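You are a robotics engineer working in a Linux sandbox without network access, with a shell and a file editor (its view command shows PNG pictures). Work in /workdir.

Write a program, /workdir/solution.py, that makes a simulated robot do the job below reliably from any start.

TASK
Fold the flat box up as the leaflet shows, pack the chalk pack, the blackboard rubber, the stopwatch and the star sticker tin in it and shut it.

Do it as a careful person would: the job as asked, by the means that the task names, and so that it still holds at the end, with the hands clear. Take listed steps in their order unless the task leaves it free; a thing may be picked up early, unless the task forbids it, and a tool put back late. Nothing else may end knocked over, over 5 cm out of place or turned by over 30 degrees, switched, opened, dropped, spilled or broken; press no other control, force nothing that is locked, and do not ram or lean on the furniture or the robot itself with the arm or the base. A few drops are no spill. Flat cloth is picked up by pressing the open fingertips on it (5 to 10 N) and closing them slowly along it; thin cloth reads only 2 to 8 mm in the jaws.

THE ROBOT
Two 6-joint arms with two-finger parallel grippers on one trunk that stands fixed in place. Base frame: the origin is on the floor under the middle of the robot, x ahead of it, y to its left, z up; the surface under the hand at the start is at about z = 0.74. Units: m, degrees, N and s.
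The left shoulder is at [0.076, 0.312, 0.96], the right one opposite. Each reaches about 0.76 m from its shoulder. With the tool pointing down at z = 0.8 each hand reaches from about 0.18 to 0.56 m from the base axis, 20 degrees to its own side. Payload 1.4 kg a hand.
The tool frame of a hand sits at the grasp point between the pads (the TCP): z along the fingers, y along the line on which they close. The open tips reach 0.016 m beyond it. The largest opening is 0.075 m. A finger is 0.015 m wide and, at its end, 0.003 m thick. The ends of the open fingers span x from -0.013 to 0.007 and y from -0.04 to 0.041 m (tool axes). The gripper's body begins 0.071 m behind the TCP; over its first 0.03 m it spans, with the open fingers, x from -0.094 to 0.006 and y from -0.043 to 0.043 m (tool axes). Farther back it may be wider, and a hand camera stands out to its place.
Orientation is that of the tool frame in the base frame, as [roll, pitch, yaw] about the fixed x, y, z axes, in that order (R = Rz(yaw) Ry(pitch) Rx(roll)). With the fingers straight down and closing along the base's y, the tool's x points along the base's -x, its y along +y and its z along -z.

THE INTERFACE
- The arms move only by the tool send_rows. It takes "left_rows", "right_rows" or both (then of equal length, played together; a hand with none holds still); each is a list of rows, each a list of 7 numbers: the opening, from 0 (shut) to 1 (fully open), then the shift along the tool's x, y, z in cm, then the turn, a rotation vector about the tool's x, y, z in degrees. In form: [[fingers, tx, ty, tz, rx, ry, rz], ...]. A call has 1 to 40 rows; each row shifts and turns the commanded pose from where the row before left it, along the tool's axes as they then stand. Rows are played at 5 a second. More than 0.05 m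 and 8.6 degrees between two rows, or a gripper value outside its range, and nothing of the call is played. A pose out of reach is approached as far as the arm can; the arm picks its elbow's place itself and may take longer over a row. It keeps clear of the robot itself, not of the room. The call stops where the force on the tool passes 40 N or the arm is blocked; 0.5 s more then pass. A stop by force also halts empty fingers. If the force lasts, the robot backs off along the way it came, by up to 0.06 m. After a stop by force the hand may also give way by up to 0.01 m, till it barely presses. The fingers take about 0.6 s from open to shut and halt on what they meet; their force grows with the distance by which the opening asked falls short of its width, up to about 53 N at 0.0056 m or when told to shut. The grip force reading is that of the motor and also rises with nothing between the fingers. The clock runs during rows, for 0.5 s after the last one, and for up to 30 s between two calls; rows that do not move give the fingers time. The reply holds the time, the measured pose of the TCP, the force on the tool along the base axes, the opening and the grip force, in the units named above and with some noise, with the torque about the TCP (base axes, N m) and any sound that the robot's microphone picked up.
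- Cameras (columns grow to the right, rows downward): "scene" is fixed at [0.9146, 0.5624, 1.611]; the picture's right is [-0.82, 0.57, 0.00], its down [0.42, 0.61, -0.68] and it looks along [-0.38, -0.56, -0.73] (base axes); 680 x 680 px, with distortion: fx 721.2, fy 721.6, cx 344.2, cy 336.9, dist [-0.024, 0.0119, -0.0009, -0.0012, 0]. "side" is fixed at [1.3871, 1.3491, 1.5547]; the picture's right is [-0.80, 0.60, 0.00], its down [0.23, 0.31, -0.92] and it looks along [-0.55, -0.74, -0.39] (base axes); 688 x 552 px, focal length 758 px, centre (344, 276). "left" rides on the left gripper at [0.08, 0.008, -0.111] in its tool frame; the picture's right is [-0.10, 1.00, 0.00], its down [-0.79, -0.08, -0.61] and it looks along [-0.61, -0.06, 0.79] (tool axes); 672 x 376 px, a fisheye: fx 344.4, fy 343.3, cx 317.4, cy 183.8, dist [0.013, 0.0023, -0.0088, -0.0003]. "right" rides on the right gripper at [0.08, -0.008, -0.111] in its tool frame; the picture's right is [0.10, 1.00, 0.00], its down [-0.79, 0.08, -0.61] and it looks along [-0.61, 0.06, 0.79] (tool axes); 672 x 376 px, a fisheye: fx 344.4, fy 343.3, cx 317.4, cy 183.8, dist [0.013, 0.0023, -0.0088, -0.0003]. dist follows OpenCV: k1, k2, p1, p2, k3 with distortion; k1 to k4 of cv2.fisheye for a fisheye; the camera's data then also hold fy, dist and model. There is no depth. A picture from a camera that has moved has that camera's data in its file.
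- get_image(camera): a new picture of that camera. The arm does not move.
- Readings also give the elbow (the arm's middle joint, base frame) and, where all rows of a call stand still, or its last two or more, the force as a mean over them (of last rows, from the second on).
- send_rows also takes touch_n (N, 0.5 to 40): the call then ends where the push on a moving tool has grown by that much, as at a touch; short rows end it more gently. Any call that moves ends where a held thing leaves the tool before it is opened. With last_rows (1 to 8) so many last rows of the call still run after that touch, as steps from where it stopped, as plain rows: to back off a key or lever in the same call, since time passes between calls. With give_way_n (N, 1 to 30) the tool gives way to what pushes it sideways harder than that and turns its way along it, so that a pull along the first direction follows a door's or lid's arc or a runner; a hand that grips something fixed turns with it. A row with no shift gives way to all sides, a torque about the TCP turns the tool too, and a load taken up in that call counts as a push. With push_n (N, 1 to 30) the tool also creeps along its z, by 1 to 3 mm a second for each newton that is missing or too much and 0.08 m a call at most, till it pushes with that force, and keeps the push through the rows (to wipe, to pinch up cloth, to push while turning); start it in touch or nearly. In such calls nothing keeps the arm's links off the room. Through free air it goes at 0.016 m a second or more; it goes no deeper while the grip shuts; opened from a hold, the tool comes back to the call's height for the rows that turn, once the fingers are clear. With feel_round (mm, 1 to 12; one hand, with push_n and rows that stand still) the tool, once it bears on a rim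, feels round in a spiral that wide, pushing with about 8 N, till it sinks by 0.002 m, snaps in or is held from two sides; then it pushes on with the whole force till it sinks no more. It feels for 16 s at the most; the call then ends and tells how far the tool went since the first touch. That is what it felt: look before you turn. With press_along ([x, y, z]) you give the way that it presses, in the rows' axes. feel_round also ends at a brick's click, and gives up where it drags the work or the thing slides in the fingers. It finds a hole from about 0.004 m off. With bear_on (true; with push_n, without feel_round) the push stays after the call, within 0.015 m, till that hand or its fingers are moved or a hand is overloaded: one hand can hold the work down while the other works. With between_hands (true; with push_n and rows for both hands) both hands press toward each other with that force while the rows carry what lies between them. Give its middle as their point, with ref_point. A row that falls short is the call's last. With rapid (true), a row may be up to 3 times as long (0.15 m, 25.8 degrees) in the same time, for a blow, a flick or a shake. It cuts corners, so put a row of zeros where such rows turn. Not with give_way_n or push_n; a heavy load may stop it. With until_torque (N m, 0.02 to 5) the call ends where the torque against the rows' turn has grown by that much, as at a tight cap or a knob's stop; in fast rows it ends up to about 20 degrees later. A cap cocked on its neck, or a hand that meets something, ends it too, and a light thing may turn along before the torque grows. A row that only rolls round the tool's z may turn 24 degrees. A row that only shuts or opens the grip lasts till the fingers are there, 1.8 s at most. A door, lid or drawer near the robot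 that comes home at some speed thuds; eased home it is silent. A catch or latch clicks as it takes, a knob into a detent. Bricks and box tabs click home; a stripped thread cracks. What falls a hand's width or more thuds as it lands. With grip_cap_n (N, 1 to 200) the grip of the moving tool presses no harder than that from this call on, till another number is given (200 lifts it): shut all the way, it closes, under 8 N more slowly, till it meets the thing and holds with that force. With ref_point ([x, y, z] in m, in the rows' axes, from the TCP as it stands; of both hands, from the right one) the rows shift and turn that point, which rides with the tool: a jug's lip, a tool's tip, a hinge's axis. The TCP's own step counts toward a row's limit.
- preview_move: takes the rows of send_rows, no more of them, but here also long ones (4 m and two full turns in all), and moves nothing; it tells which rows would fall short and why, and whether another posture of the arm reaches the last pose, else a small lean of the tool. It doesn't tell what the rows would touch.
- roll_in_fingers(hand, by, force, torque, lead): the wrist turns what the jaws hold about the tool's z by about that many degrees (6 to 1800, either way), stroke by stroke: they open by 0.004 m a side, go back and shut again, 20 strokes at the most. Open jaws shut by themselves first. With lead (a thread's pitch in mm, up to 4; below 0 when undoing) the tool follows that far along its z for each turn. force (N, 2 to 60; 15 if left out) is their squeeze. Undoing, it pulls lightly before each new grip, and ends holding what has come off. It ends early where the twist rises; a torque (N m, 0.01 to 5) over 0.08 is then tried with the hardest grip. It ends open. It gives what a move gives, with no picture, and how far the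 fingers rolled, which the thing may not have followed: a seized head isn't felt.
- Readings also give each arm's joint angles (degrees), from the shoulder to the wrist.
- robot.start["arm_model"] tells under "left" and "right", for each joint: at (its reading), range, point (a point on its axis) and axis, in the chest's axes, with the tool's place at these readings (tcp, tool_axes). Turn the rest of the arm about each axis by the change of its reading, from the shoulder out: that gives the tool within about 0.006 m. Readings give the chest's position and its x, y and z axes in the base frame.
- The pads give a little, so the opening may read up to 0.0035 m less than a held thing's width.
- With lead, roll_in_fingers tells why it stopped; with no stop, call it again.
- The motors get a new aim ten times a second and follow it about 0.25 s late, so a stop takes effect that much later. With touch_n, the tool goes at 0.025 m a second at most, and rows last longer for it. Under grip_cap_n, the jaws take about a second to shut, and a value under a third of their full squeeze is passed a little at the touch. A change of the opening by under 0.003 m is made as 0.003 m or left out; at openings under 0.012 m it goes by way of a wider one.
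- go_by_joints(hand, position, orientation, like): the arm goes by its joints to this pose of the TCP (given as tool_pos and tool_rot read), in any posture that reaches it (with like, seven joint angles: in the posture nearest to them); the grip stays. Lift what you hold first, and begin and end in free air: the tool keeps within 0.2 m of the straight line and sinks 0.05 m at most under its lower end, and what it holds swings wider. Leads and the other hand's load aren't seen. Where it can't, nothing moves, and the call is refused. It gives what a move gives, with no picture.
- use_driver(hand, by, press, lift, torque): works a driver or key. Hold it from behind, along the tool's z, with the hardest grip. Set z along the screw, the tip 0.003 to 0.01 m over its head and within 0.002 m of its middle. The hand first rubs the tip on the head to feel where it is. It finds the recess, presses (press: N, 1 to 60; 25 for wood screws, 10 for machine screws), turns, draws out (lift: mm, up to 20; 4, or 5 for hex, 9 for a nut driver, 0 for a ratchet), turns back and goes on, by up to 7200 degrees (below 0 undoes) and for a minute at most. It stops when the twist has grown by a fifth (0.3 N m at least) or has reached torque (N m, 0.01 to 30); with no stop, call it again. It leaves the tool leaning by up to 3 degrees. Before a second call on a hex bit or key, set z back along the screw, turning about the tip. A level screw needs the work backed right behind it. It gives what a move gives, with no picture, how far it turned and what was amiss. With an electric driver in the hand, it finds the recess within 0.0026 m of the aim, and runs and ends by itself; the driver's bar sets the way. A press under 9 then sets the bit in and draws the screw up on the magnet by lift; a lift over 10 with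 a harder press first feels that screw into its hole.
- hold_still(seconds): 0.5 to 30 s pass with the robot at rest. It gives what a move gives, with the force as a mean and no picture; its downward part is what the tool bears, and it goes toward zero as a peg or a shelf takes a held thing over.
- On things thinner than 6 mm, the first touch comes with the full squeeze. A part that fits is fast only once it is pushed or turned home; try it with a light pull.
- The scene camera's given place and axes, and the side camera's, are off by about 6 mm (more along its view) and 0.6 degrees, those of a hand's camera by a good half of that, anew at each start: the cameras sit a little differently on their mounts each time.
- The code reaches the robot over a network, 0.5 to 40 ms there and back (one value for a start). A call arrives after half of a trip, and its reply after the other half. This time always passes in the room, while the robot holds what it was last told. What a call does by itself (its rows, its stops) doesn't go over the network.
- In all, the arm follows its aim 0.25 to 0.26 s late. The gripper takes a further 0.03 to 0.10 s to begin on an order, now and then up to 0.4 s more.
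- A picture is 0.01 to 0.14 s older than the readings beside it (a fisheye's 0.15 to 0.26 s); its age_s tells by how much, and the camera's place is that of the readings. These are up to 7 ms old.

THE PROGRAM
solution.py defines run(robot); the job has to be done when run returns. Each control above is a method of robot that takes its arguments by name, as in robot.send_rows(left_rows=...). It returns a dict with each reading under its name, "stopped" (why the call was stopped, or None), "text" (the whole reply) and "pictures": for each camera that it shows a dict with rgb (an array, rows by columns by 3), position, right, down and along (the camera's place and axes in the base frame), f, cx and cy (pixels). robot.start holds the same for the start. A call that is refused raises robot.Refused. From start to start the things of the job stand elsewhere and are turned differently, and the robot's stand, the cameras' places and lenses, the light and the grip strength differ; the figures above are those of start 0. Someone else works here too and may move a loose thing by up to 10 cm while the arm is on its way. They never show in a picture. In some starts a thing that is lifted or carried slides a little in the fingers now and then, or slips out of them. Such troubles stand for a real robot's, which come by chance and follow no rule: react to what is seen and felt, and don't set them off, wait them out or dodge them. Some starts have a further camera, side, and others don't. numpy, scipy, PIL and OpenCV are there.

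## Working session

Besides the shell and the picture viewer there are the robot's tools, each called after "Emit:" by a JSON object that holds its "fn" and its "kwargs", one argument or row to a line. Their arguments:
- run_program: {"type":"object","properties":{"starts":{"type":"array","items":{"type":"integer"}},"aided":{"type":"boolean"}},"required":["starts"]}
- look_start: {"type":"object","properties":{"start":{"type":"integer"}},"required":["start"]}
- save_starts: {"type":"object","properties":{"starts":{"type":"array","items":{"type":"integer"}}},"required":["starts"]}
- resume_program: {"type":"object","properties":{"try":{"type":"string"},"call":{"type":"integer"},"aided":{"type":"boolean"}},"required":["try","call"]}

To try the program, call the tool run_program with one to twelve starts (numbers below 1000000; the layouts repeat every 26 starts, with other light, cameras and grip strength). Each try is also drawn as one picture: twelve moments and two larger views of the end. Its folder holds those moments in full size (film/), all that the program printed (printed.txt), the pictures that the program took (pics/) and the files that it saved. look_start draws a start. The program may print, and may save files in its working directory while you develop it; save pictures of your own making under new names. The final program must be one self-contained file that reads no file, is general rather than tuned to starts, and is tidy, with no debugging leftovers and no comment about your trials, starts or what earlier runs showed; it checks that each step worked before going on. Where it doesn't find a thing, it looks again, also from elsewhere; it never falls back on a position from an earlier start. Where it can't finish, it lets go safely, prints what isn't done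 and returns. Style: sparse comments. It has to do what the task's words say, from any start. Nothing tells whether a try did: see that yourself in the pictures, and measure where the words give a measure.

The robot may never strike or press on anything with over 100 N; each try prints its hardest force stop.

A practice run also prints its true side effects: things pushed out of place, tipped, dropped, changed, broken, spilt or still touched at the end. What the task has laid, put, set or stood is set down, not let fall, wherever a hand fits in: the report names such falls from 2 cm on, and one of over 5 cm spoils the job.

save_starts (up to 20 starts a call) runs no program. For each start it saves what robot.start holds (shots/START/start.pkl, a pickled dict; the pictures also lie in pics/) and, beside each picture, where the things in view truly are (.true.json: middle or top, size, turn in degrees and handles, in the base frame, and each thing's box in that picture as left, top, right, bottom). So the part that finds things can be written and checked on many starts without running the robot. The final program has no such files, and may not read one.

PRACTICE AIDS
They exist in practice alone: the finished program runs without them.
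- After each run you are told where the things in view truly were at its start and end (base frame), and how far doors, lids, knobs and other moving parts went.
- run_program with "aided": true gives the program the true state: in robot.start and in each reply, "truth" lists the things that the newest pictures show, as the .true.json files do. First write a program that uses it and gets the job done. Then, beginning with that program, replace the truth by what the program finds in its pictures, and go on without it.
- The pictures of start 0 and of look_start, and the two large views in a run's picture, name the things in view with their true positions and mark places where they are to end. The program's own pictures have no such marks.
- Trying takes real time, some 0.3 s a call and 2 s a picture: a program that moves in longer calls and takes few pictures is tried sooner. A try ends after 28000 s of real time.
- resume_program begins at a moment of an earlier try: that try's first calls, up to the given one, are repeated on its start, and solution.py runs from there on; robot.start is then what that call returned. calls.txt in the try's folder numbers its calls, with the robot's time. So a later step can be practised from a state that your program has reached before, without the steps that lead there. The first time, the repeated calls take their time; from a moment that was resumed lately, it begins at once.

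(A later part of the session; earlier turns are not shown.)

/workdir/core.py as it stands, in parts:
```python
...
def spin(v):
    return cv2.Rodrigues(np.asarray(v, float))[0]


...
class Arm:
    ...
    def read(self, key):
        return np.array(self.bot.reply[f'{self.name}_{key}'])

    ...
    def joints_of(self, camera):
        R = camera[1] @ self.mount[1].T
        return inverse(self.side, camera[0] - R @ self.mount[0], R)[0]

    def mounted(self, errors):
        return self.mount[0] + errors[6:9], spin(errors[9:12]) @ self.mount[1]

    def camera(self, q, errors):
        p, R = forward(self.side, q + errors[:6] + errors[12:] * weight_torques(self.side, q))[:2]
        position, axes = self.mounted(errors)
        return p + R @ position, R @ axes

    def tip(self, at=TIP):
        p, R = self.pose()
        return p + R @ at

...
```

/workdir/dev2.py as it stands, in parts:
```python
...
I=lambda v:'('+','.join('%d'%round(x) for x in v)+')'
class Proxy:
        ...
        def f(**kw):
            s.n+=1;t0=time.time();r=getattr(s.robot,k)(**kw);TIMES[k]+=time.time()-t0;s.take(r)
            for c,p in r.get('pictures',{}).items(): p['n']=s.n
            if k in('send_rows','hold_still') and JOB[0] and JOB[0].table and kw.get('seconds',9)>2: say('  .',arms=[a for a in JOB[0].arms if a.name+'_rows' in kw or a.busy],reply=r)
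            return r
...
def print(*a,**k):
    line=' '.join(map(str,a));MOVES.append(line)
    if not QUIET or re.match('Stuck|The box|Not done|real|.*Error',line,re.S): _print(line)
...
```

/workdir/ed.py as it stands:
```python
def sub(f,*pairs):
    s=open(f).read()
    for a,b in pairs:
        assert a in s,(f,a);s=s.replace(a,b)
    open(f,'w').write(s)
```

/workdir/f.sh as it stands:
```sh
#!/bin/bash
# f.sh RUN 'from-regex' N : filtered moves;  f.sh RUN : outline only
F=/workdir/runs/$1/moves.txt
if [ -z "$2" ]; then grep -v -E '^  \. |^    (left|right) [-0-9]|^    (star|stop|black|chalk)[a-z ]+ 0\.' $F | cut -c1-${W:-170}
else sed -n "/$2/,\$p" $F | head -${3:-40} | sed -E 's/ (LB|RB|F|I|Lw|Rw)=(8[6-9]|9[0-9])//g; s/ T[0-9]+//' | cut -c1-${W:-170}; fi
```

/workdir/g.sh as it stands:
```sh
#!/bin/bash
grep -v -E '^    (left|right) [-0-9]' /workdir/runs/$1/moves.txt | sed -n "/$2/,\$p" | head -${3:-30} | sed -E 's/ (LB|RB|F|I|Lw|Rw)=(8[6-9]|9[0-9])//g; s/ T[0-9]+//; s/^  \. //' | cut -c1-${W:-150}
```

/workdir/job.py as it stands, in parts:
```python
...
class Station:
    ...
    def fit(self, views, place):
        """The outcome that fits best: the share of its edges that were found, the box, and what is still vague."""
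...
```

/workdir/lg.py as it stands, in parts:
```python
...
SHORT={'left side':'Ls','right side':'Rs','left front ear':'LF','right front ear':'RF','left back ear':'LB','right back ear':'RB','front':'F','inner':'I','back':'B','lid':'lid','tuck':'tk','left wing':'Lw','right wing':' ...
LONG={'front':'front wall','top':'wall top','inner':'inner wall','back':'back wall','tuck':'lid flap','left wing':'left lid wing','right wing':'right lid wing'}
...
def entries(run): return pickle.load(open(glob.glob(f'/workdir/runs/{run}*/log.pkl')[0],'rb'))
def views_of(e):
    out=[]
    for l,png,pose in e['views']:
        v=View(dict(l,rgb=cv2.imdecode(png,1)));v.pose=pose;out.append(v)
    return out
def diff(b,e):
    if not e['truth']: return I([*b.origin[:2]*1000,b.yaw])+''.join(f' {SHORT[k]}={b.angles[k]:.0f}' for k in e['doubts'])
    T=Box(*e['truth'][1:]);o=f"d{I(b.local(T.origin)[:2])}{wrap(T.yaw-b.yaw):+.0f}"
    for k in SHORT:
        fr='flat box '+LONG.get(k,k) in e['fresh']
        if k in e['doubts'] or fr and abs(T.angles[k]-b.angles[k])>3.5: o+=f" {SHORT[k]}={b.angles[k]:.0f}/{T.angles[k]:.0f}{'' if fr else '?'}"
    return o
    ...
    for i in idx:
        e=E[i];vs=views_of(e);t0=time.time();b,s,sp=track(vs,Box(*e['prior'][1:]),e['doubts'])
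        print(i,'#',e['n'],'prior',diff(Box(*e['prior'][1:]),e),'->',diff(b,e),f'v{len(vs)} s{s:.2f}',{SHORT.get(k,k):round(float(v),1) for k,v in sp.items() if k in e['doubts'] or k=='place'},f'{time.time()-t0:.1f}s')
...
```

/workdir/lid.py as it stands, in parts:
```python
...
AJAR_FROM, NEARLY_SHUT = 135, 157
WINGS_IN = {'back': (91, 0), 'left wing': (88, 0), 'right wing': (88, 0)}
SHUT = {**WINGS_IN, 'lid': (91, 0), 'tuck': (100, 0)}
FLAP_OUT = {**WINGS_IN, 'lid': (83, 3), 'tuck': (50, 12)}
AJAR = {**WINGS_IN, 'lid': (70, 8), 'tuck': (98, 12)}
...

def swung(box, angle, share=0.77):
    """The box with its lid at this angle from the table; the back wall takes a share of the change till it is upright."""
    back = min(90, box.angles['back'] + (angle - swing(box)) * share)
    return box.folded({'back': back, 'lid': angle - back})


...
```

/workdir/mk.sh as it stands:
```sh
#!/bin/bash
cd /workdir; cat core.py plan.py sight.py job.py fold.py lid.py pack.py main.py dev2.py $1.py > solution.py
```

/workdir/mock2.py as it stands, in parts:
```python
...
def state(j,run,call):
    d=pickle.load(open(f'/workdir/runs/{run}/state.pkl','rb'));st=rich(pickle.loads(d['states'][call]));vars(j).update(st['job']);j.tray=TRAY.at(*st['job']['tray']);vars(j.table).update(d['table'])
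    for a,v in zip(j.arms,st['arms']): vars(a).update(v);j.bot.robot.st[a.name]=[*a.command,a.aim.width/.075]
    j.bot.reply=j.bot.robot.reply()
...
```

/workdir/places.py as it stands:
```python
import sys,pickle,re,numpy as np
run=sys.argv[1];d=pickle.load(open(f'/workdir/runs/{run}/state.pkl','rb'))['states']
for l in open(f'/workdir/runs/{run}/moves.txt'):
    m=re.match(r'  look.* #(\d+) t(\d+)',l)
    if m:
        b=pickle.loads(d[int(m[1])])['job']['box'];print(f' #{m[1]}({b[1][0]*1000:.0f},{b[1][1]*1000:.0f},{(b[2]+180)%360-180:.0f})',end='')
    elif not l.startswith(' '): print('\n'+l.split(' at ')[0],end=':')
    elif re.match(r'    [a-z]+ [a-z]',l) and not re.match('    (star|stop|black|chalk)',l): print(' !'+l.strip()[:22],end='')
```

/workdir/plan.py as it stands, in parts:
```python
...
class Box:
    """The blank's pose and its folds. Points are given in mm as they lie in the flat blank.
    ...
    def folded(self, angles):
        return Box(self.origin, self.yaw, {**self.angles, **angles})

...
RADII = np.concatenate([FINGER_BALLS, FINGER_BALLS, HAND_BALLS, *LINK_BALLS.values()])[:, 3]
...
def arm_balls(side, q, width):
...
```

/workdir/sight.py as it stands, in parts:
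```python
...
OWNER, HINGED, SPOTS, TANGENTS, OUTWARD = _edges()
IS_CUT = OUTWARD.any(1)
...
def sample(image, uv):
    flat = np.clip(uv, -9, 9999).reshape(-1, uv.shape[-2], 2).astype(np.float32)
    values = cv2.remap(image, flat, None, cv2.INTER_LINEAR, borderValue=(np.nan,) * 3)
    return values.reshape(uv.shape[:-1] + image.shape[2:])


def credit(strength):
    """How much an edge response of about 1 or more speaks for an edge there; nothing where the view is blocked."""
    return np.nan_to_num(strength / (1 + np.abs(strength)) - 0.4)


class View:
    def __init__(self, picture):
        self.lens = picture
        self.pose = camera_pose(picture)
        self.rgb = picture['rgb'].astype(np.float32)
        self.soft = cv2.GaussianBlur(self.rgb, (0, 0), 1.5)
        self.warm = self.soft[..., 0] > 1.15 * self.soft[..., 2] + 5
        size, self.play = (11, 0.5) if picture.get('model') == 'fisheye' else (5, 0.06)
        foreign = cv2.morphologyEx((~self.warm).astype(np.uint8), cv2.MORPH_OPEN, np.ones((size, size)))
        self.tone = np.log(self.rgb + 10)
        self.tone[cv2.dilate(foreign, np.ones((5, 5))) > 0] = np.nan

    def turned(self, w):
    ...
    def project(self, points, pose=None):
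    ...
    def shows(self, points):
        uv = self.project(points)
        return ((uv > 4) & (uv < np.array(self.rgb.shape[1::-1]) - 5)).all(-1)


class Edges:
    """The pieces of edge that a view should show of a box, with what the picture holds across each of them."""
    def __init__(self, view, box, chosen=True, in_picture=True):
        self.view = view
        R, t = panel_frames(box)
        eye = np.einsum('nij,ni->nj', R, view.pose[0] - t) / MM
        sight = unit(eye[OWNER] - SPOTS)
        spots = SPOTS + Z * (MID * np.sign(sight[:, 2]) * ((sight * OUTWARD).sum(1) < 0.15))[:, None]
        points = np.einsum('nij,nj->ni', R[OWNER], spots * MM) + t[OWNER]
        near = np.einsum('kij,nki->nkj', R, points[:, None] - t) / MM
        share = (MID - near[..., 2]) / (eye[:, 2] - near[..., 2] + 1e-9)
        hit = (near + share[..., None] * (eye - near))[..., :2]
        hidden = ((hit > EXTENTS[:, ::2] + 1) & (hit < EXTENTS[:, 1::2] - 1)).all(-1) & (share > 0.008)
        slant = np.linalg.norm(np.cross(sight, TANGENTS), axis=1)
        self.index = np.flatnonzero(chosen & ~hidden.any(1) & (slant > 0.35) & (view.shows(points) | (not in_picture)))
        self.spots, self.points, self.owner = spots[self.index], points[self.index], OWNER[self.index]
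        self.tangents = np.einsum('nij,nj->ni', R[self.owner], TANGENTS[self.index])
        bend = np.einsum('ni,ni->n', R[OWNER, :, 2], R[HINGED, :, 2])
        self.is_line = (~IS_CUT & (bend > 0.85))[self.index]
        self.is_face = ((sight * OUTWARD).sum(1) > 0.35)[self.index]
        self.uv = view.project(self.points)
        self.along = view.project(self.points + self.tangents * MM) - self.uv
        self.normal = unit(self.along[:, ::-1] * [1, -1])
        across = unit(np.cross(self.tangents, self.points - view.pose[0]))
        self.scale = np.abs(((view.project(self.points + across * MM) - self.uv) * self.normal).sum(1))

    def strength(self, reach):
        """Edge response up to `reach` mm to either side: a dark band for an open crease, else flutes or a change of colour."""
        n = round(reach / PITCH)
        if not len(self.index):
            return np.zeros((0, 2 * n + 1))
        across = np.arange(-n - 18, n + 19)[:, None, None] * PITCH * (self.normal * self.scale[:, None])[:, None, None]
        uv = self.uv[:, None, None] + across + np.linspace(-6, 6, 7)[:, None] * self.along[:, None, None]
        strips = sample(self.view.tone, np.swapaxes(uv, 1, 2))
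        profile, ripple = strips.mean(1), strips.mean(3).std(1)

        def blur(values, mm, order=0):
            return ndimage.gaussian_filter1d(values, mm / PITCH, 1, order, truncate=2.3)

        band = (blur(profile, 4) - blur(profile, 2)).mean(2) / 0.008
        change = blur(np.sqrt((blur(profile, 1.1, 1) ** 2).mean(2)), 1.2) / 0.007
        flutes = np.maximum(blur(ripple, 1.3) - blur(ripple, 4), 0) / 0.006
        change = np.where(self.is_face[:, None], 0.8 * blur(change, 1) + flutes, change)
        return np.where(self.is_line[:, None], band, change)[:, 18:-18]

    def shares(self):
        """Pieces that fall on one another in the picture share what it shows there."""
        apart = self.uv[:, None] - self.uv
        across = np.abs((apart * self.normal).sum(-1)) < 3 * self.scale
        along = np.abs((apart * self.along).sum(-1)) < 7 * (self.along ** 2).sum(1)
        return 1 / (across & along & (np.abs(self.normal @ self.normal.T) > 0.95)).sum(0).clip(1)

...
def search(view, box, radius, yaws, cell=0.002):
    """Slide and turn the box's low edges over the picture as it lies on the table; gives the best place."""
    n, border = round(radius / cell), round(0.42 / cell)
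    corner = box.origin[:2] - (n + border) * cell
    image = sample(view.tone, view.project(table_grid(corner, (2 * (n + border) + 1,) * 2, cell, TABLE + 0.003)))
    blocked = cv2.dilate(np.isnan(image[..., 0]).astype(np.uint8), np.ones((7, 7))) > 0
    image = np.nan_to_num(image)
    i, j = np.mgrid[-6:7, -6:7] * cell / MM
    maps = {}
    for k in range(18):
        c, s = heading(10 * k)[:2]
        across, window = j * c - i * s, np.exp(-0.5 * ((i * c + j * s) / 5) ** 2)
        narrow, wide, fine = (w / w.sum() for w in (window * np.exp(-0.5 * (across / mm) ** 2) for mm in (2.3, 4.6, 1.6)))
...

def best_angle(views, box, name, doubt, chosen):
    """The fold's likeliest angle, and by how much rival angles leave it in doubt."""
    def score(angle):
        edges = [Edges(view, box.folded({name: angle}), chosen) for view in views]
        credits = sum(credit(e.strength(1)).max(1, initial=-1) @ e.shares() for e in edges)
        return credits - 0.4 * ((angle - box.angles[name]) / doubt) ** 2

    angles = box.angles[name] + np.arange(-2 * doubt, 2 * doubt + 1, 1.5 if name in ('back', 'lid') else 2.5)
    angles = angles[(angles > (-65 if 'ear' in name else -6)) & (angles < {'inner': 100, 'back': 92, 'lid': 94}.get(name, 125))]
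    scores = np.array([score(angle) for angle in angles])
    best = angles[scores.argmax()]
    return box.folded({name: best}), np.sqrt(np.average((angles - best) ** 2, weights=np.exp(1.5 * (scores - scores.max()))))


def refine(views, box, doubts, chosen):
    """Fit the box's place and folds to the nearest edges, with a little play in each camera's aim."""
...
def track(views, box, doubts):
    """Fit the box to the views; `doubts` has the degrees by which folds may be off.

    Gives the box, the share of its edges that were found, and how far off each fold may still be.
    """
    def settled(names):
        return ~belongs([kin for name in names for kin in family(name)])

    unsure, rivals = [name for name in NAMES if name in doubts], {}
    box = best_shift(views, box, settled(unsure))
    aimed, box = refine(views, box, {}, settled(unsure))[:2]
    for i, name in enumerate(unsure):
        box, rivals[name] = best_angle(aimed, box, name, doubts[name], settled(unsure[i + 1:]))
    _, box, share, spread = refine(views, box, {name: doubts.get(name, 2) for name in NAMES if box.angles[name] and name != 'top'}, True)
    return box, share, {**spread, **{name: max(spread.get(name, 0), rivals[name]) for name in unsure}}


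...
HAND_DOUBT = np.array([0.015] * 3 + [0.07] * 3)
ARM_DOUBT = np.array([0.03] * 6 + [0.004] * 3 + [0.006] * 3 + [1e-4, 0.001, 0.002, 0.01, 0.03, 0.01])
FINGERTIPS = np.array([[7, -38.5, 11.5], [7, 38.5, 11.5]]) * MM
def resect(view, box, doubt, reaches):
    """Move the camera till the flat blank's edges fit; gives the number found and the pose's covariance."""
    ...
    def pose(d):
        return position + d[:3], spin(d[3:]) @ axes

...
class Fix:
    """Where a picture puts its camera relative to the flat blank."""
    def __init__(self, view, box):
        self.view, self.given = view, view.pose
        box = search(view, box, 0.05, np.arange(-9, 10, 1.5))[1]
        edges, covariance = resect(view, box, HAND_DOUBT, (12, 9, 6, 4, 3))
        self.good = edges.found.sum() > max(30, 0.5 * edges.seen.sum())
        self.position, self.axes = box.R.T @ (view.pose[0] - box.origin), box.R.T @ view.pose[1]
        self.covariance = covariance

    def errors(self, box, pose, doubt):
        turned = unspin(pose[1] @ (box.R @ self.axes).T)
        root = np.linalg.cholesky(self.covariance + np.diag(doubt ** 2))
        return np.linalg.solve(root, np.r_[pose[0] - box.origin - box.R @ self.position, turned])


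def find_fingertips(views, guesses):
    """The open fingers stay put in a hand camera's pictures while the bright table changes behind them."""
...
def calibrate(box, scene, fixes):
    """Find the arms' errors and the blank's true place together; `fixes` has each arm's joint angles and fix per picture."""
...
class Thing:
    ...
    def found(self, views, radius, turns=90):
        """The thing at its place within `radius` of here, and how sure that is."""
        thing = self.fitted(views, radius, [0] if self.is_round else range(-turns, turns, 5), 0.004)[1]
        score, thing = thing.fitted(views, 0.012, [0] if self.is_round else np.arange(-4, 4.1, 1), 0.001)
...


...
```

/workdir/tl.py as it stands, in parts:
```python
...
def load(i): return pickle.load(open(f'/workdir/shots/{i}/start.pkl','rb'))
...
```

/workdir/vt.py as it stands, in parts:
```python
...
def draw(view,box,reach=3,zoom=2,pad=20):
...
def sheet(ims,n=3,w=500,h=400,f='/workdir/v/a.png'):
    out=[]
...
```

View /workdir/v/a.png

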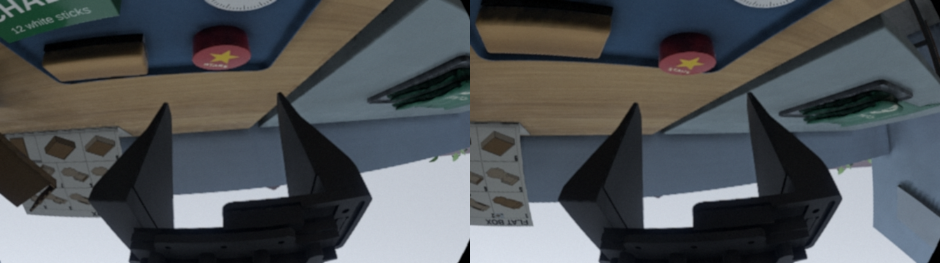

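```bash
cd /workdir; export OMP_NUM_THREADS=1 OPENBLAS_NUM_THREADS=1
python - <<'E'
from ed import sub
sub('sight.py',
("""        foreign = cv2.morphologyEx((~self.warm).astype(np.uint8), cv2.MORPH_OPEN, np.ones((size, size)))
        self.tone = np.log(self.rgb + 10)
        self.tone[cv2.dilate(foreign, np.ones((5, 5))) > 0] = np.nan
""","""        self.foreign = cv2.morphologyEx((~self.warm).astype(np.uint8), cv2.MORPH_OPEN, np.ones((size, size)))
        self.near_card = cv2.dilate(1 - self.foreign, np.ones((7, 7))).astype(np.float32)
        self.tone = self.card_tone = self.tone_without(self.foreign)

    def tone_without(self, mask):
        tone = np.log(self.rgb + 10)
        tone[cv2.dilate(mask, np.ones((5, 5))) > 0] = np.nan
        return tone

    def hidden_by(self, balls, radii):
        \"\"\"Take only these balls to block the view, and whatever else isn't card or wood to lie behind the box.\"\"\"
        offsets, mask = (balls - self.pose[0]) @ self.pose[1], np.zeros_like(self.foreign)
        sizes = 1.1 * self.lens['f'] * np.arcsin(np.minimum(radii / np.linalg.norm(offsets, axis=1), 1))
        for uv, size in zip(self.project(balls)[offsets[:, 2] > 0], sizes[offsets[:, 2] > 0]):
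            cv2.circle(mask, uv.astype(int).tolist(), int(size), 1, -1)
        self.tone = self.tone_without(self.foreign * mask)
        return self
"""),
("        return np.where(self.is_line[:, None], band, change)[:, 18:-18]",
 "        near_card = sample(self.view.near_card, uv[:, :, 3])\n        return (np.where(self.is_line[:, None], band, change) * near_card)[:, 18:-18]"),
("image = sample(view.tone, view.project(table_grid","image = sample(view.card_tone, view.project(table_grid"),
("""def best_angle(views""","""def evidence(views, box, chosen=True):
    edges = [Edges(view, box, chosen) for view in views]
    return sum(credit(e.strength(1)).max(1, initial=-1) @ e.shares() for e in edges)


def best_angle(views"""),
("""    def score(angle):
        edges = [Edges(view, box.folded({name: angle}), chosen) for view in views]
        credits = sum(credit(e.strength(1)).max(1, initial=-1) @ e.shares() for e in edges)
        return credits - 0.4 * ((angle - box.angles[name]) / doubt) ** 2

""",""),
("    scores = np.array([score(angle) for angle in angles])\n","    scores = [evidence(views, box.folded({name: angle}), chosen) for angle in angles] - 0.4 * ((angles - box.angles[name]) / doubt) ** 2\n"),
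("Gives the box, the share of its edges that were found, and how far off each fold may still be.","Gives the box, the evidence for it, the share of its edges that were found, and how far off each fold may still be."),
("    _, box, share, spread = refine(","    aimed, box, share, spread = refine("),
("    return box, share, {**spread,","    return box, evidence(aimed, box), share, {**spread,"))
E
cat > lg2.py <<'E'
"""old vs new masks on single-attempt looks: lg2.py runs..."""
import sys;runs=sys.argv[1:];sys.argv=['']
from lg import *
from multiprocessing import Pool
def balls_of(st):
    return np.concatenate([arm_balls(a['side'],a['q'],np.array(.04)) for a in st['arms']]),np.tile(RADII,2)+.025
def looks(run):
    E=entries(run);S=pickle.load(open(f'/workdir/runs/{run}/state.pkl','rb'))['states'];ns=sorted(S)
    for i,e in enumerate(E):
        if e['n'] in S:
            prev=max([n for n in ns if n<e['n']],default=0)
            own=[x for x in E if prev<x['n']<=e['n']]
            if len({x['n'] for x in own})==1 or len(e['views'])<=3: yield i,e,balls_of(pickle.loads(S[e['n']]))
def errs(b,e):
    T=Box(*e['truth'][1:]);return {k:b.angles[k]-T.angles[k] for k in e['doubts'] if 'flat box '+LONG.get(k,k) in e['fresh']}
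def one(run):
    out='';tot=[]
    for i,e,B in looks(run):
        if not e['doubts'] or 'back' in e['doubts'] and e['doubts'].get('tuck',0) in(12,) : continue
        vs=views_of(e);p=Box(*e['prior'][1:]);a=track(vs,p,e['doubts']);b=track([v.hidden_by(*B) for v in vs],p,e['doubts'])
        ea,eb=errs(a[0],e),errs(b[0],e);tot+=[(abs(ea[k]),abs(eb[k]),a[2],b[2]) for k in ea]
        bad=[k for k in ea if max(abs(ea[k]),abs(eb[k]))>7]
        if bad: out+=f' {i}:'+','.join(f'{SHORT[k]}{ea[k]:+.0f}>{eb[k]:+.0f}~{b[3][k]:.0f}' for k in bad)
    t=np.array(tot);return f'{run} n{len(t)} med{np.median(t[:,:2],0)} >7:{(t[:,:2]>7).sum(0)} share{(100*t[:,2:].mean(0)).round()}{out}'
if __name__=='__main__':
    with Pool(2) as p: print(*p.map(one,runs),sep='\n')
E
sed -i 's/b,s,sp=track/b,ev,s,sp=track/' lg.py; time python lg2.py 082_start{0,5,6,9,10,19,24}
```

```text
082_start0 n24 med[1.2 1.1] >7:[1 2] share[81. 81.] 14:F-10>-10~3 15:F-4>-9~2
082_start5 n13 med[1.4 1.4] >7:[0 0] share[75. 75.]
082_start6 n22 med[0.8 0.7] >7:[4 4] share[78. 78.] 6:LF+12>+12~20 21:F-20>-20~2 23:F-20>-19~1 25:F-21>-21~1
082_start9 n23 med[1.3 1.6] >7:[2 2] share[79. 79.] 2:RF+8>+8~8 59:tk+7>+7~3
082_start10 n15 med[0.7 0.5] >7:[3 1] share[86. 86.] 10:RF+15>-0~10 20:RF+10>+11~3 28:F+10>+0~0
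082_start19 n34 med[2.3 1.9] >7:[9 8] share[73. 75.] 50:lid+65>+65~2,tk-15>-15~14 51:lid+66>+64~1,tk-44>-40~7 52:Rw-7>-3~5 80:B-34>-35~14,lid-67>-63~5,Lw-13>-17~6,Rw-19>-18~8
082_start24 n12 med[5.7 5.6] >7:[6 6] share[66. 66.] 11:RF+15>+12~16 13:Ls+64>+64~1,LF-9>-9~11 18:Ls+61>+60~7 24:Ls+57>+58~2,LF-12>-12~17
real	3m11.651s
user	5m44.712s
sys	0m0.903s
```

```bash
cd /workdir; export OMP_NUM_THREADS=1 OPENBLAS_NUM_THREADS=1; cat > lg3.py <<'E'
import sys;run,i,ch=sys.argv[1],int(sys.argv[2]),eval(sys.argv[3]);sys.argv=['']
from lg2 import *
e=entries(run)[i];S=pickle.load(open(f'/workdir/runs/{run}/state.pkl','rb'))['states'];B=balls_of(pickle.loads(S[min(n for n in S if n>=e['n'])]))
vs=[v.hidden_by(*B) for v in views_of(e)];p=Box(*e['prior'][1:]);ims=[]
for f in({k:(p.angles[k],d) for k,d in e['doubts'].items()},ch):
    b,ev,s,sp=track(vs,p.folded({k:a for k,(a,d) in f.items()}),{k:d for k,(a,d) in f.items() if d});print(diff(b,e),f'ev{ev:.1f} s{s:.2f}',[round(float(evidence([v],b)),1) for v in vs]);ims+=[draw(v,b) for v in vs[:3]]
sheet(ims,n=min(len(vs),3),w=420,h=300)
E
python lg3.py 082_start24 13 "{'left side':(25,15),'left front ear':(0,0),'left back ear':(0,0)}"; python lg3.py 082_start6 21 "{'front':(20,1)}"
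```

```text
d(-4,-6)+0 Ls=85/20 LF=-9/0 RF=-16/-32 LB=1/0 ev80.3 s0.68 [57.1, -17.3, 32.6]
d(-4,-6)+0 Ls=19/20 LF=0/0 RF=-16/-32 LB=0/0 ev83.6 s0.71 [63.1, -22.2, 33.8]
d(-1,-6)+1 F=1/20 ev127.3 s0.74 [43.6, 7.8, 36.6]
d(-1,-6)+1 F=21/20 ev123.9 s0.76 [53.2, 10.8, 36.6]
```

View /workdir/v/a.png

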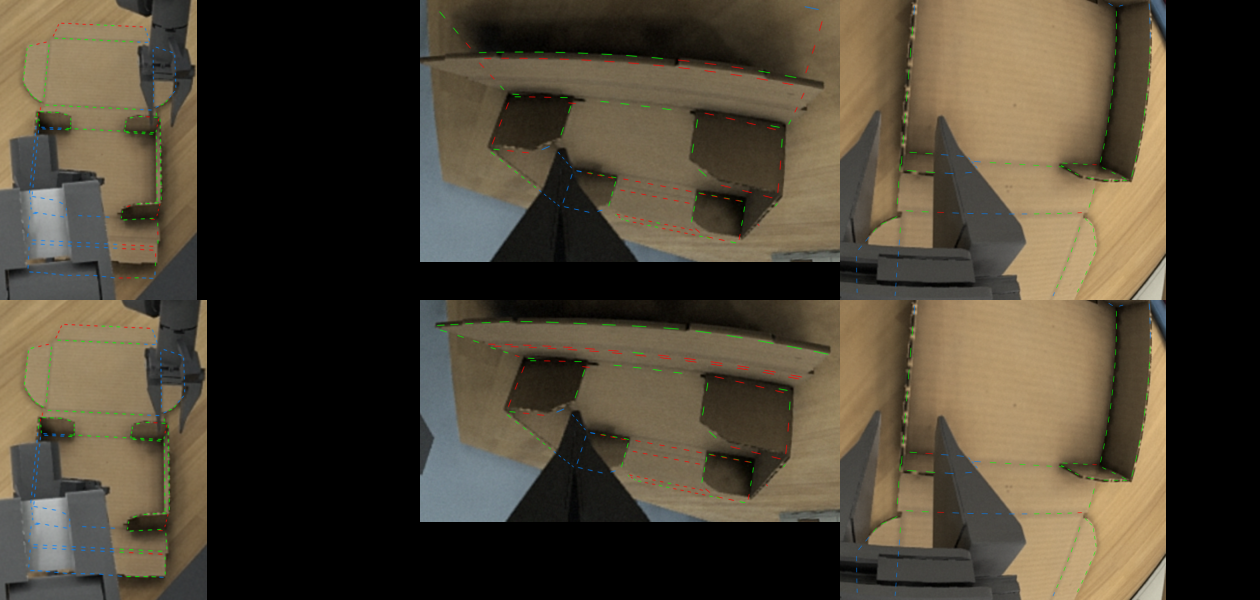

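```bash
cd /workdir; export OMP_NUM_THREADS=1 OPENBLAS_NUM_THREADS=1; python - <<'E'
from ed import sub
sub('sight.py',
("""        self.index = np.flatnonzero(chosen & ~hidden.any(1) & (slant > 0.35) & (view.shows(points) | (not in_picture)))
""","""        is_line = ~IS_CUT & (np.einsum('ni,ni->n', R[OWNER, :, 2], R[HINGED, :, 2]) > 0.85)
        shown = ~hidden.any(1) & (slant > 0.35) & ~(is_line & (np.abs(sight[:, 2]) < 0.4 * slant))
        self.index = np.flatnonzero(chosen & shown & (view.shows(points) | (not in_picture)))
"""),
("""        bend = np.einsum('ni,ni->n', R[OWNER, :, 2], R[HINGED, :, 2])
        self.is_line = (~IS_CUT & (bend > 0.85))[self.index]
""","""        self.is_line = is_line[self.index]
"""))
E
python lg3.py 082_start6 21 "{'front':(20,1)}"; python lg3.py 082_start24 13 "{'left side':(25,15),'left front ear':(0,0),'left back ear':(0,0)}"
```

```text
d(-1,-6)+1 F=21/20 ev131.3 s0.82 [53.1, 34.3, 36.6]
d(-1,-6)+1 F=21/20 ev131.3 s0.82 [53.2, 34.1, 36.6]
d(-4,-6)+0 Ls=85/20 LF=-9/0 RF=-16/-32 LB=1/0 ev81.4 s0.69 [56.9, -15.1, 32.7]
d(-4,-6)+0 Ls=19/20 LF=0/0 RF=-16/-32 LB=0/0 ev85.8 s0.72 [63.1, -20.0, 33.8]
```

View /workdir/v/a.png

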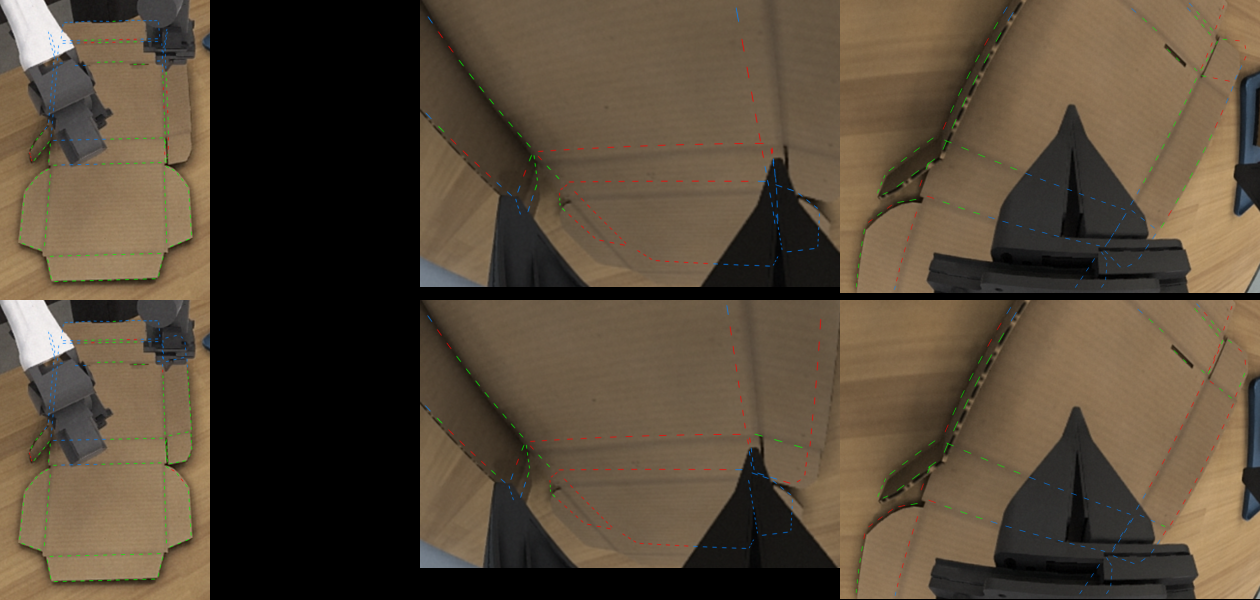

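```bash
cd /workdir; export OMP_NUM_THREADS=1 OPENBLAS_NUM_THREADS=1; cat > lg4.py <<'E'
"""fingertip error implied by resecting hand views against the tracked box"""
import sys;runs=sys.argv[1:];sys.argv=['']
from lg2 import *
def one(run):
    E=entries(run);S=pickle.load(open(f'/workdir/runs/{run}/state.pkl','rb'))['states'];res={1:[],-1:[]}
    for e in E:
        if e['n'] not in S or len(e['views'])>3: continue
        st=pickle.loads(S[e['n']]);b=Box(*st['job']['box'][1:]);T=Box(*e['truth'][1:]);b=b.folded({k:T.angles[k] for k in SHORT if 'flat box '+LONG.get(k,k) in e['fresh']})
        if b.angles['back']>20: break
        for v in views_of(e)[1:]:
            a=min(st['arms'],key=lambda a:np.linalg.norm(a['aim'][1]['p']-v.pose[0]));tip=a['aim'][1]['p']
            if tip[2]>.87: continue
            p0=v.pose;loc=p0[1].T@(tip-p0[0]);ed,cov=resect(v,b,HAND_DOUBT*.6,(12,9,6,4,3))
            if ed.found.sum()>max(40,.65*ed.seen.sum()): res[a['side']].append(1000*b.R.T@(v.pose[0]+v.pose[1]@loc-tip))
    return run+''.join(f"\n  {'L' if s>0 else 'R'} n{len(r)} mean{I(np.mean(r,0))} sd{I(np.std(r,0))} worst "+' '.join(I(x) for x in sorted(r,key=lambda x:-np.linalg.norm(x))[:4]) for s,r in res.items() if r)
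with Pool(2) as p: print(*p.map(one,runs),sep='\n')
E
python lg4.py 082_start{0,1,5,6,9,10,19,24}
```

```text
(no output)
```

```bash
cd /workdir; export OMP_NUM_THREADS=1 OPENBLAS_NUM_THREADS=1; sed -i 's/^import sys;runs=sys.argv\[1:\]/import sys;RUNS=sys.argv[1:]/; s/p.map(one,runs)/p.map(one,RUNS)/' lg4.py; python lg4.py 082_start{0,1,5,6,9,10,19,24}
```

```text
082_start0
  L n13 mean(0,0,0) sd(1,2,1) worst (-1,-4,1) (3,-2,0) (-2,2,0) (-2,1,-2)
  R n16 mean(1,0,-1) sd(2,1,1) worst (-2,0,-4) (2,-3,-2) (-4,-1,0) (1,2,-1)
082_start1
  L n13 mean(0,1,1) sd(0,0,1) worst (0,0,3) (0,1,2) (0,1,2) (0,1,2)
  R n13 mean(0,-1,-1) sd(2,1,1) worst (2,0,-3) (-2,-2,0) (2,0,-2) (2,0,-2)
082_start5
  L n18 mean(0,-1,-2) sd(1,1,2) worst (-2,1,-9) (1,-3,-5) (4,-2,-4) (1,-2,-5)
  R n24 mean(0,0,-1) sd(1,1,1) worst (0,-3,-1) (2,-1,-2) (0,-2,-2) (1,1,-2)
082_start6
  L n17 mean(-1,1,0) sd(1,2,2) worst (-3,-1,5) (-2,-1,3) (1,-4,0) (-3,2,0)
  R n21 mean(0,0,-1) sd(1,1,1) worst (0,3,3) (2,2,-2) (2,1,0) (1,2,-1)
082_start9
  L n11 mean(2,-2,1) sd(1,2,2) worst (2,-6,3) (3,1,4) (4,-3,-1) (3,-2,-1)
  R n15 mean(0,-1,-3) sd(2,1,1) worst (-6,-3,-6) (2,0,-5) (2,0,-4) (1,-1,-4)
082_start10
  L n19 mean(0,1,1) sd(1,1,2) worst (4,-1,1) (0,2,3) (1,2,3) (2,0,3)
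  R n23 mean(0,0,-1) sd(1,2,1) worst (0,3,3) (0,-2,-4) (0,3,2) (-1,-3,-1)
082_start19
  L n9 mean(0,0,0) sd(1,1,1) worst (-2,2,0) (-2,1,-1) (1,1,2) (-1,-1,-1)
  R n14 mean(-1,0,0) sd(1,1,1) worst (1,-2,3) (-3,1,-1) (-3,-1,0) (-2,1,2)
082_start24
  L n14 mean(8,3,3) sd(6,3,5) worst (18,8,-1) (14,5,-6) (14,2,2) (11,7,3)
  R n17 mean(1,-1,-1) sd(2,1,2) worst (2,-3,-8) (2,-2,-2) (2,-2,-1) (-3,-1,0)
```

```bash
cd /workdir; export OMP_NUM_THREADS=1 OPENBLAS_NUM_THREADS=1; cat > cal1.py <<'E'
"""redo the survey's calibration from saved pictures"""
import sys;RUNS=sys.argv[1:];sys.argv=['']
from lg import *
import json
from types import SimpleNamespace as NS
def pic(f):
    d=json.load(open(f[:-3]+'json'));d['rgb']=cv2.imread(f)[...,::-1];return d
for run in RUNS:
    D=pickle.load(open(f'runs/{run}/state.pkl','rb'));n0=min(D['states']);st=pickle.loads(D['states'][n0]);box=Box(*st['job']['box'][1:])
    fs=[f for f in sorted(glob.glob(f'runs/{run}/pics/*.png'),key=lambda f:int(f.split('/')[-1].split('_')[0])) if not f.split('/')[-1].startswith('000')][:20]
    for a in st['arms']:
        arm=Arm.__new__(Arm);vars(arm).update(a);out=[];ims=[];vs=[]
        for f in [f for f in fs if arm.name in f]:
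            v=View(pic(f));q=arm.joints_of(v.pose);v.pose=arm.camera(q,np.zeros(18));fx=Fix(v,box);p=arm.camera(q,arm.errors);vs.append(v)
            e=Edges(v,box)
            out.append(f"{I(np.degrees(q))}{'' if fx.good else 'BAD'} e{np.abs(fx.errors(box,p,np.array([0.001]*3+[0.004]*3))).max():.0f}")
        print(run,arm.name,I(arm.errors/ARM_DOUBT*10),'\n  ',' '.join(out),'\n   tips',(lambda t:t is not None and I((vs[0].project(FINGERTIPS,arm.mounted(arm.errors))-t).ravel()))(find_fingertips(vs,vs[0].project(FINGERTIPS,arm.mounted(np.zeros(18))))))
E
python cal1.py 082_start24 082_start1
```

```text
082_start24 left (-12,0,28,-35,-8,-13,-10,-6,9,4,16,2,0,-19,10,6,-1,0) 
   (48,30,102,22,83,-11)BAD e9 (66,53,57,60,93,0) e6 (51,52,63,46,105,61) e9 (63,32,86,45,111,81) e10 (49,45,75,48,71,75) e5 (54,24,104,33,68,97) e11 (55,30,91,47,75,-79) e4 (54,53,57,58,64,-105) e5 (69,64,43,73,102,-103)BAD e5 
   tips (1,0,-1,0)
082_start24 right (-2,-2,2,-9,9,-3,-13,3,7,0,-3,-1,0,7,0,7,0,0) 
   (-49,27,114,51,58,41) e1 (7,42,79,71,74,102) e1 (41,16,113,49,94,51) e2 (4,-11,129,56,101,103) e1 (-25,-22,135,57,64,-68) e2 (-5,6,116,52,116,-69) e1 (31,-3,141,25,95,-92) e1 (48,45,75,63,111,-77) e1 (-4,44,69,66,90,-87) e1 
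   tips (0,0,0,0)
082_start1 left (-3,3,2,2,9,-20,5,-13,-6,-1,6,5,0,-1,2,7,-4,0) 
   (46,56,53,52,80,-17) e10 (67,55,54,58,111,-27) e1 (67,40,71,68,93,-63) e1 (72,29,91,45,89,-77) e1 (60,49,54,69,66,-85) e1 (50,52,59,72,91,30) e1 (51,43,80,52,68,33) e2 (66,37,89,40,110,76) e23 (50,34,87,42,68,105) e1 
   tips (0,0,0,0)
082_start1 right (1,-4,2,-9,-9,-8,1,-2,-13,3,4,-3,0,6,2,3,0,0) 
   (-1,-7,125,62,81,-8) e1 (-46,22,111,70,81,-29) e1 (26,56,48,77,89,-82) e1 (2,35,91,54,99,-105) e1 (42,-10,134,53,81,-102) e2 (-30,-15,135,62,88,-100) e1 (58,18,102,69,89,-14) e1 (-6,39,73,66,73,85) e1 (29,0,133,36,101,88) e1 
   tips (0,0,-1,0)
```

```bash
cd /workdir; export OMP_NUM_THREADS=1 OPENBLAS_NUM_THREADS=1; sed -i 's/            e=Edges(v,box)/            b2=search(View(pic(f)) if 0 else (lambda w:(setattr(w,"pose",arm.camera(q,np.zeros(18))),w)[1])(View(pic(f))),box,0.05,np.arange(-9,10,1.5))[1];ims.append(draw(v,b2,pad=200));ed=Edges(v,b2).match(3);out.append(f"[{ed.found.sum()}\/{ed.seen.sum()} {I([*1000*(b2.origin-box.origin)[:2],b2.yaw-box.yaw])}]")/; $a\        if arm.name=="left": sheet(ims,n=3,w=420,h=236)' cal1.py; python cal1.py 082_start24 | head -2
```

```text
082_start24 left (-12,0,28,-35,-8,-13,-10,-6,9,4,16,2,0,-19,10,6,-1,0) 
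   [92/190 (14,-18,0)] (48,30,102,22,83,-11)BAD e9 [109/173 (-10,-8,2)] (66,53,57,60,93,0) e6 [75/144 (10,-8,3)] (51,52,63,46,105,61) e9 [121/154 (10,-34,3)] (63,32,86,45,111,81) e10 [99/155 (-8,-2,0)] (49,45,75,48,71,75) e5 [102/178 (-6,-34,2)] (54,24,104,33,68,97) e11 [87/131 (2,-14,2)] (55,30,91,47,75,-79) e4 [57/87 (-24,-14,-3)] (54,53,57,58,64,-105) e5 [43/86 (-20,-6,0)] (69,64,43,73,102,-103)BAD e5 
```

View /workdir/v/a.png

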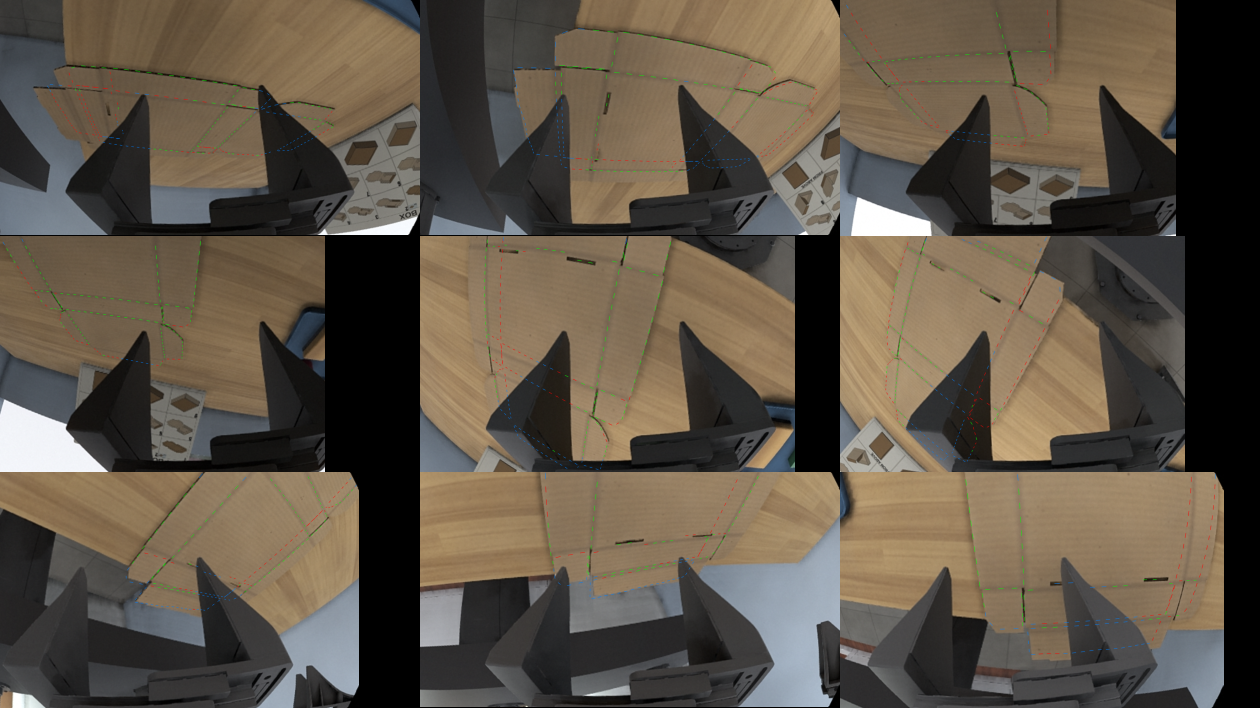

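```bash
cd /workdir; export OMP_NUM_THREADS=1 OPENBLAS_NUM_THREADS=1; python - <<'E'
from ed import sub
sub('sight.py',
("""        edges, covariance = resect(view, box, HAND_DOUBT, (12, 9, 6, 4, 3))
        self.good = edges.found.sum() > max(30, 0.5 * edges.seen.sum())
        self.position, self.axes = box.R.T @ (view.pose[0] - box.origin), box.R.T @ view.pose[1]
        self.covariance = covariance
""","""        (position, axes), points, fits = view.pose, Edges(view, box).points, []
        pivot = points.sum(0) / max(len(points), 1)
        for zoom, *tilt in product((1, 0.92, 1.08), (0, -0.07, 0.07), (0, -0.07, 0.07)):
            Q = spin([*tilt, 0])
            view.pose = pivot + zoom * Q @ (position - pivot), Q @ axes
            edges, covariance = resect(view, box, HAND_DOUBT, (12, 9, 6, 4, 3))
            fits.append((evidence([view], box), edges, covariance, view.pose))
            if edges.found.sum() > 0.9 * edges.seen.sum():
                break
        _, edges, self.covariance, view.pose = max(fits, key=lambda fit: fit[0])
        self.good = edges.found.sum() > max(30, 0.6 * edges.seen.sum())
        self.share = edges.found.sum() / edges.seen.sum()
        self.position, self.axes = box.R.T @ (view.pose[0] - box.origin), box.R.T @ view.pose[1]
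"""))
E
cat > cal2.py <<'E'
import sys;RUNS=sys.argv[1:];sys.argv=['']
from lg import *
import json
from multiprocessing import Pool
def pic(f):
    d=json.load(open(f[:-3]+'json'));d['rgb']=cv2.imread(f)[...,::-1];return d
def one(run):
    t0=time.time();D=pickle.load(open(f'runs/{run}/state.pkl','rb'));n0=min(D['states']);st=pickle.loads(D['states'][n0]);box=Box(*st['job']['box'][1:])
    fs=[f for f in sorted(glob.glob(f'runs/{run}/pics/*.png'),key=lambda f:int(f.split('/')[-1].split('_')[0])) if not f.split('/')[-1].startswith('000')][:20]
    sc=View(pic([f for f in fs if 'scene' in f][-1]));box=search(sc,box,.05,range(-6,7,2))[1];sf=Fix(sc,box);fixes={};out=run
    for a in st['arms']:
        arm=Arm.__new__(Arm);vars(arm).update(a);arm.errors=np.zeros(18);fixes[arm]=[]
        for f in [f for f in fs if arm.name in f]:
            v=View(pic(f));q=arm.joints_of(v.pose);v.pose=arm.camera(q,arm.errors);fixes[arm].append((q,Fix(v,box)))
    for k in range(2):
        b=calibrate(box,sf,fixes)
        for arm,own in fixes.items():
            E=[np.abs(fx.errors(b,arm.camera(q,arm.errors),np.array([0.001]*3+[0.004]*3))).max() for q,fx in own]
            if k==0 or max(E)>3: out+=f'\n {k}{arm.name[0]} '+' '.join(f'{100*fx.share:.0f}:{e:.0f}' for e,(q,fx) in zip(E,own))
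            for i,(q,fx) in enumerate(own):
                if k==0 and E[i]>3: fx.view.pose=arm.camera(q,arm.errors);own[i]=q,Fix(fx.view,b)
    return out+f' {time.time()-t0:.0f}s'
with Pool(2) as p: print(*p.map(one,RUNS),sep='\n')
E
python cal2.py 082_start{24,1,5,9}
```

```text
082_start24
 0l 83:1 85:1 79:2 79:1 84:1 73:1 87:0 89:1 95:1
 0r 91:1 97:1 87:1 80:1 82:2 92:1 91:1 98:1 95:1 39s
082_start1
 0l 84:2 93:1 92:1 89:1 84:1 88:2 76:1 88:1 85:1
 0r 88:1 84:1 86:1 93:1 99:2 87:1 92:2 94:1 86:1 43s
082_start5
 0l 85:2 87:1 92:2 88:1 95:0 84:1 88:1 86:1 90:1
 0r 91:1 92:2 89:1 91:2 100:2 85:2 87:1 97:1 92:1 37s
082_start9
 0l 78:1 80:1 83:1 92:1 93:0 81:0 84:1 83:2 84:1
 0r 87:1 88:0 91:2 84:2 94:1 91:1 86:1 93:1 95:1 42s
```

```bash
cd /workdir; export OMP_NUM_THREADS=1 OPENBLAS_NUM_THREADS=1; sed -i '/self.share = edges.found/d; s/edges.found.sum() > 0.9 \* edges.seen.sum()/edges.found.sum() > 0.87 * edges.seen.sum()/' sight.py; for r in 082_start0 082_start6 082_start19 081_start14; do echo $r; grep -v -E '^    (left|right) [-0-9]' runs/$r/moves.txt | sed -n '/^shutting/,$p' | grep -E '\|l.*\|r|stopped' | sed -E 's/^  \. //; s/ (LF|RF|LB|RB|F|I|Ls|Rs)=[0-9]+//g; s/ T[0-9]+//' | cut -c1-150 | head -4; done; cat > lg5.py <<'E'
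import sys;run,ns=sys.argv[1],[int(a) for a in sys.argv[2:]];sys.argv=['']
from lg2 import *
src=open('lid.py').read();exec(src[src.index('WINGS_IN ='):src.index('def swung')])
E=entries(run);S=pickle.load(open(f'/workdir/runs/{run}/state.pkl','rb'))['states']
for n in ns:
  for e in {x['n']:x for x in E if max(k for k in S if k<n)<x['n']<=n}.values():
    B=balls_of(pickle.loads(S[n]));vs=views_of(e);vs=[v.hidden_by(*B) for v in vs] if e['n']==n and len(vs)<4 else vs;p=Box(*e['prior'][1:]);T=Box(*e['truth'][1:]);o=f"#{e['n']} v{len(vs)} true {I([T.angles[k] for k in('back','lid','tuck')])}"
    for nm in('SHUT','FLAP_OUT','AJAR','OPEN'):
        f=globals()[nm];b,ev,s,sp=track(vs,p.folded({k:a for k,(a,d) in f.items()}),{k:d for k,(a,d) in f.items() if d});o+=f" {nm}{I([b.angles[k] for k in('back','lid','tuck')])} e{ev:.0f} s{s:.2f}"
    print(o)
E
python lg5.py 082_start19 1062 1143 1276
```

```text
082_start0
#1373 d(-3,8)+4 lid=42 tk=104 Rw=93 |l (-87,-43,92) F(-2,2,2) w0 |r (69,-12,118) F(5,0,16) w73
#1377 d(13,-14)+17 B=67 lid=46 tk=104 Lw=69 Rw=98 |l (-160,-38,106) F(1,2,-1) w0 |r (45,66,120) F(0,-4,4) w73
082_start6
#1174 d(5,-15)+8 B=57 lid=64 tk=102 Rw=99 |l (-89,-41,92) F(-1,3,3) w0 |r (68,-4,113) F(5,3,14) w72
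#1178 d(21,-37)+19 B=47 lid=65 Lw=70 Rw=96 |l (-165,-39,104) F(1,-1,-3) w0 |r (45,71,113) F(1,-3,3) w72
082_start19
#1126 d(17,-15)-4 B=87 lid=41 tk=102 Lw=97 Rw=120 |l (-82,-37,95) F(0,3,6) w0 |r (79,-29,99) F(4,-3,8) w72
#1130 d(12,-15)-4 lid=35 tk=102 Lw=69 Rw=102 |l (-158,-38,101) F(0,0,0) w0 |r (57,42,92) F(0,1,1) w72 STOP 6 (right hand): the held thing left the too
    stopped in row 6 (right hand): the held thing left the tool; the commanded pose is now the measured one
#1252 d(8,7)-1 lid=60 tk=102 Lw=101 Rw=107 |l (-92,-45,83) F(-2,4,2) w0 |r (90,-34,97) F(4,-1,9) w72
081_start14
#1033 d(2,10)-0 lid=64 tk=104 Lw=94 Rw=107 |l (-95,-43,85) F(-5,-3,2) w0 |r (94,-37,92) F(7,3,8) w71
#1037 d(0,9)-0 lid=65 tk=104 |l (-162,-40,102) F(0,-1,-2) w0 |r (72,28,80) F(2,-5,2) w70
#1062 v3 true (34,5,102) SHUT(91,90,100) e72 s0.60 FLAP_OUT(92,89,68) e73 s0.61 AJAR(92,82,95) e66 s0.59 OPEN(34,5,104) e159 s0.77
#1143 v3 true (73,25,102) SHUT(92,90,100) e49 s0.64 FLAP_OUT(92,89,62) e50 s0.61 AJAR(92,90,87) e49 s0.65 OPEN(75,23,101) e77 s0.80
#1276 v3 true (90,92,103) SHUT(90,90,100) e71 s0.79 FLAP_OUT(92,88,67) e73 s0.83 AJAR(91,89,118) e72 s0.80 OPEN(55,29,97) e37 s0.51
```

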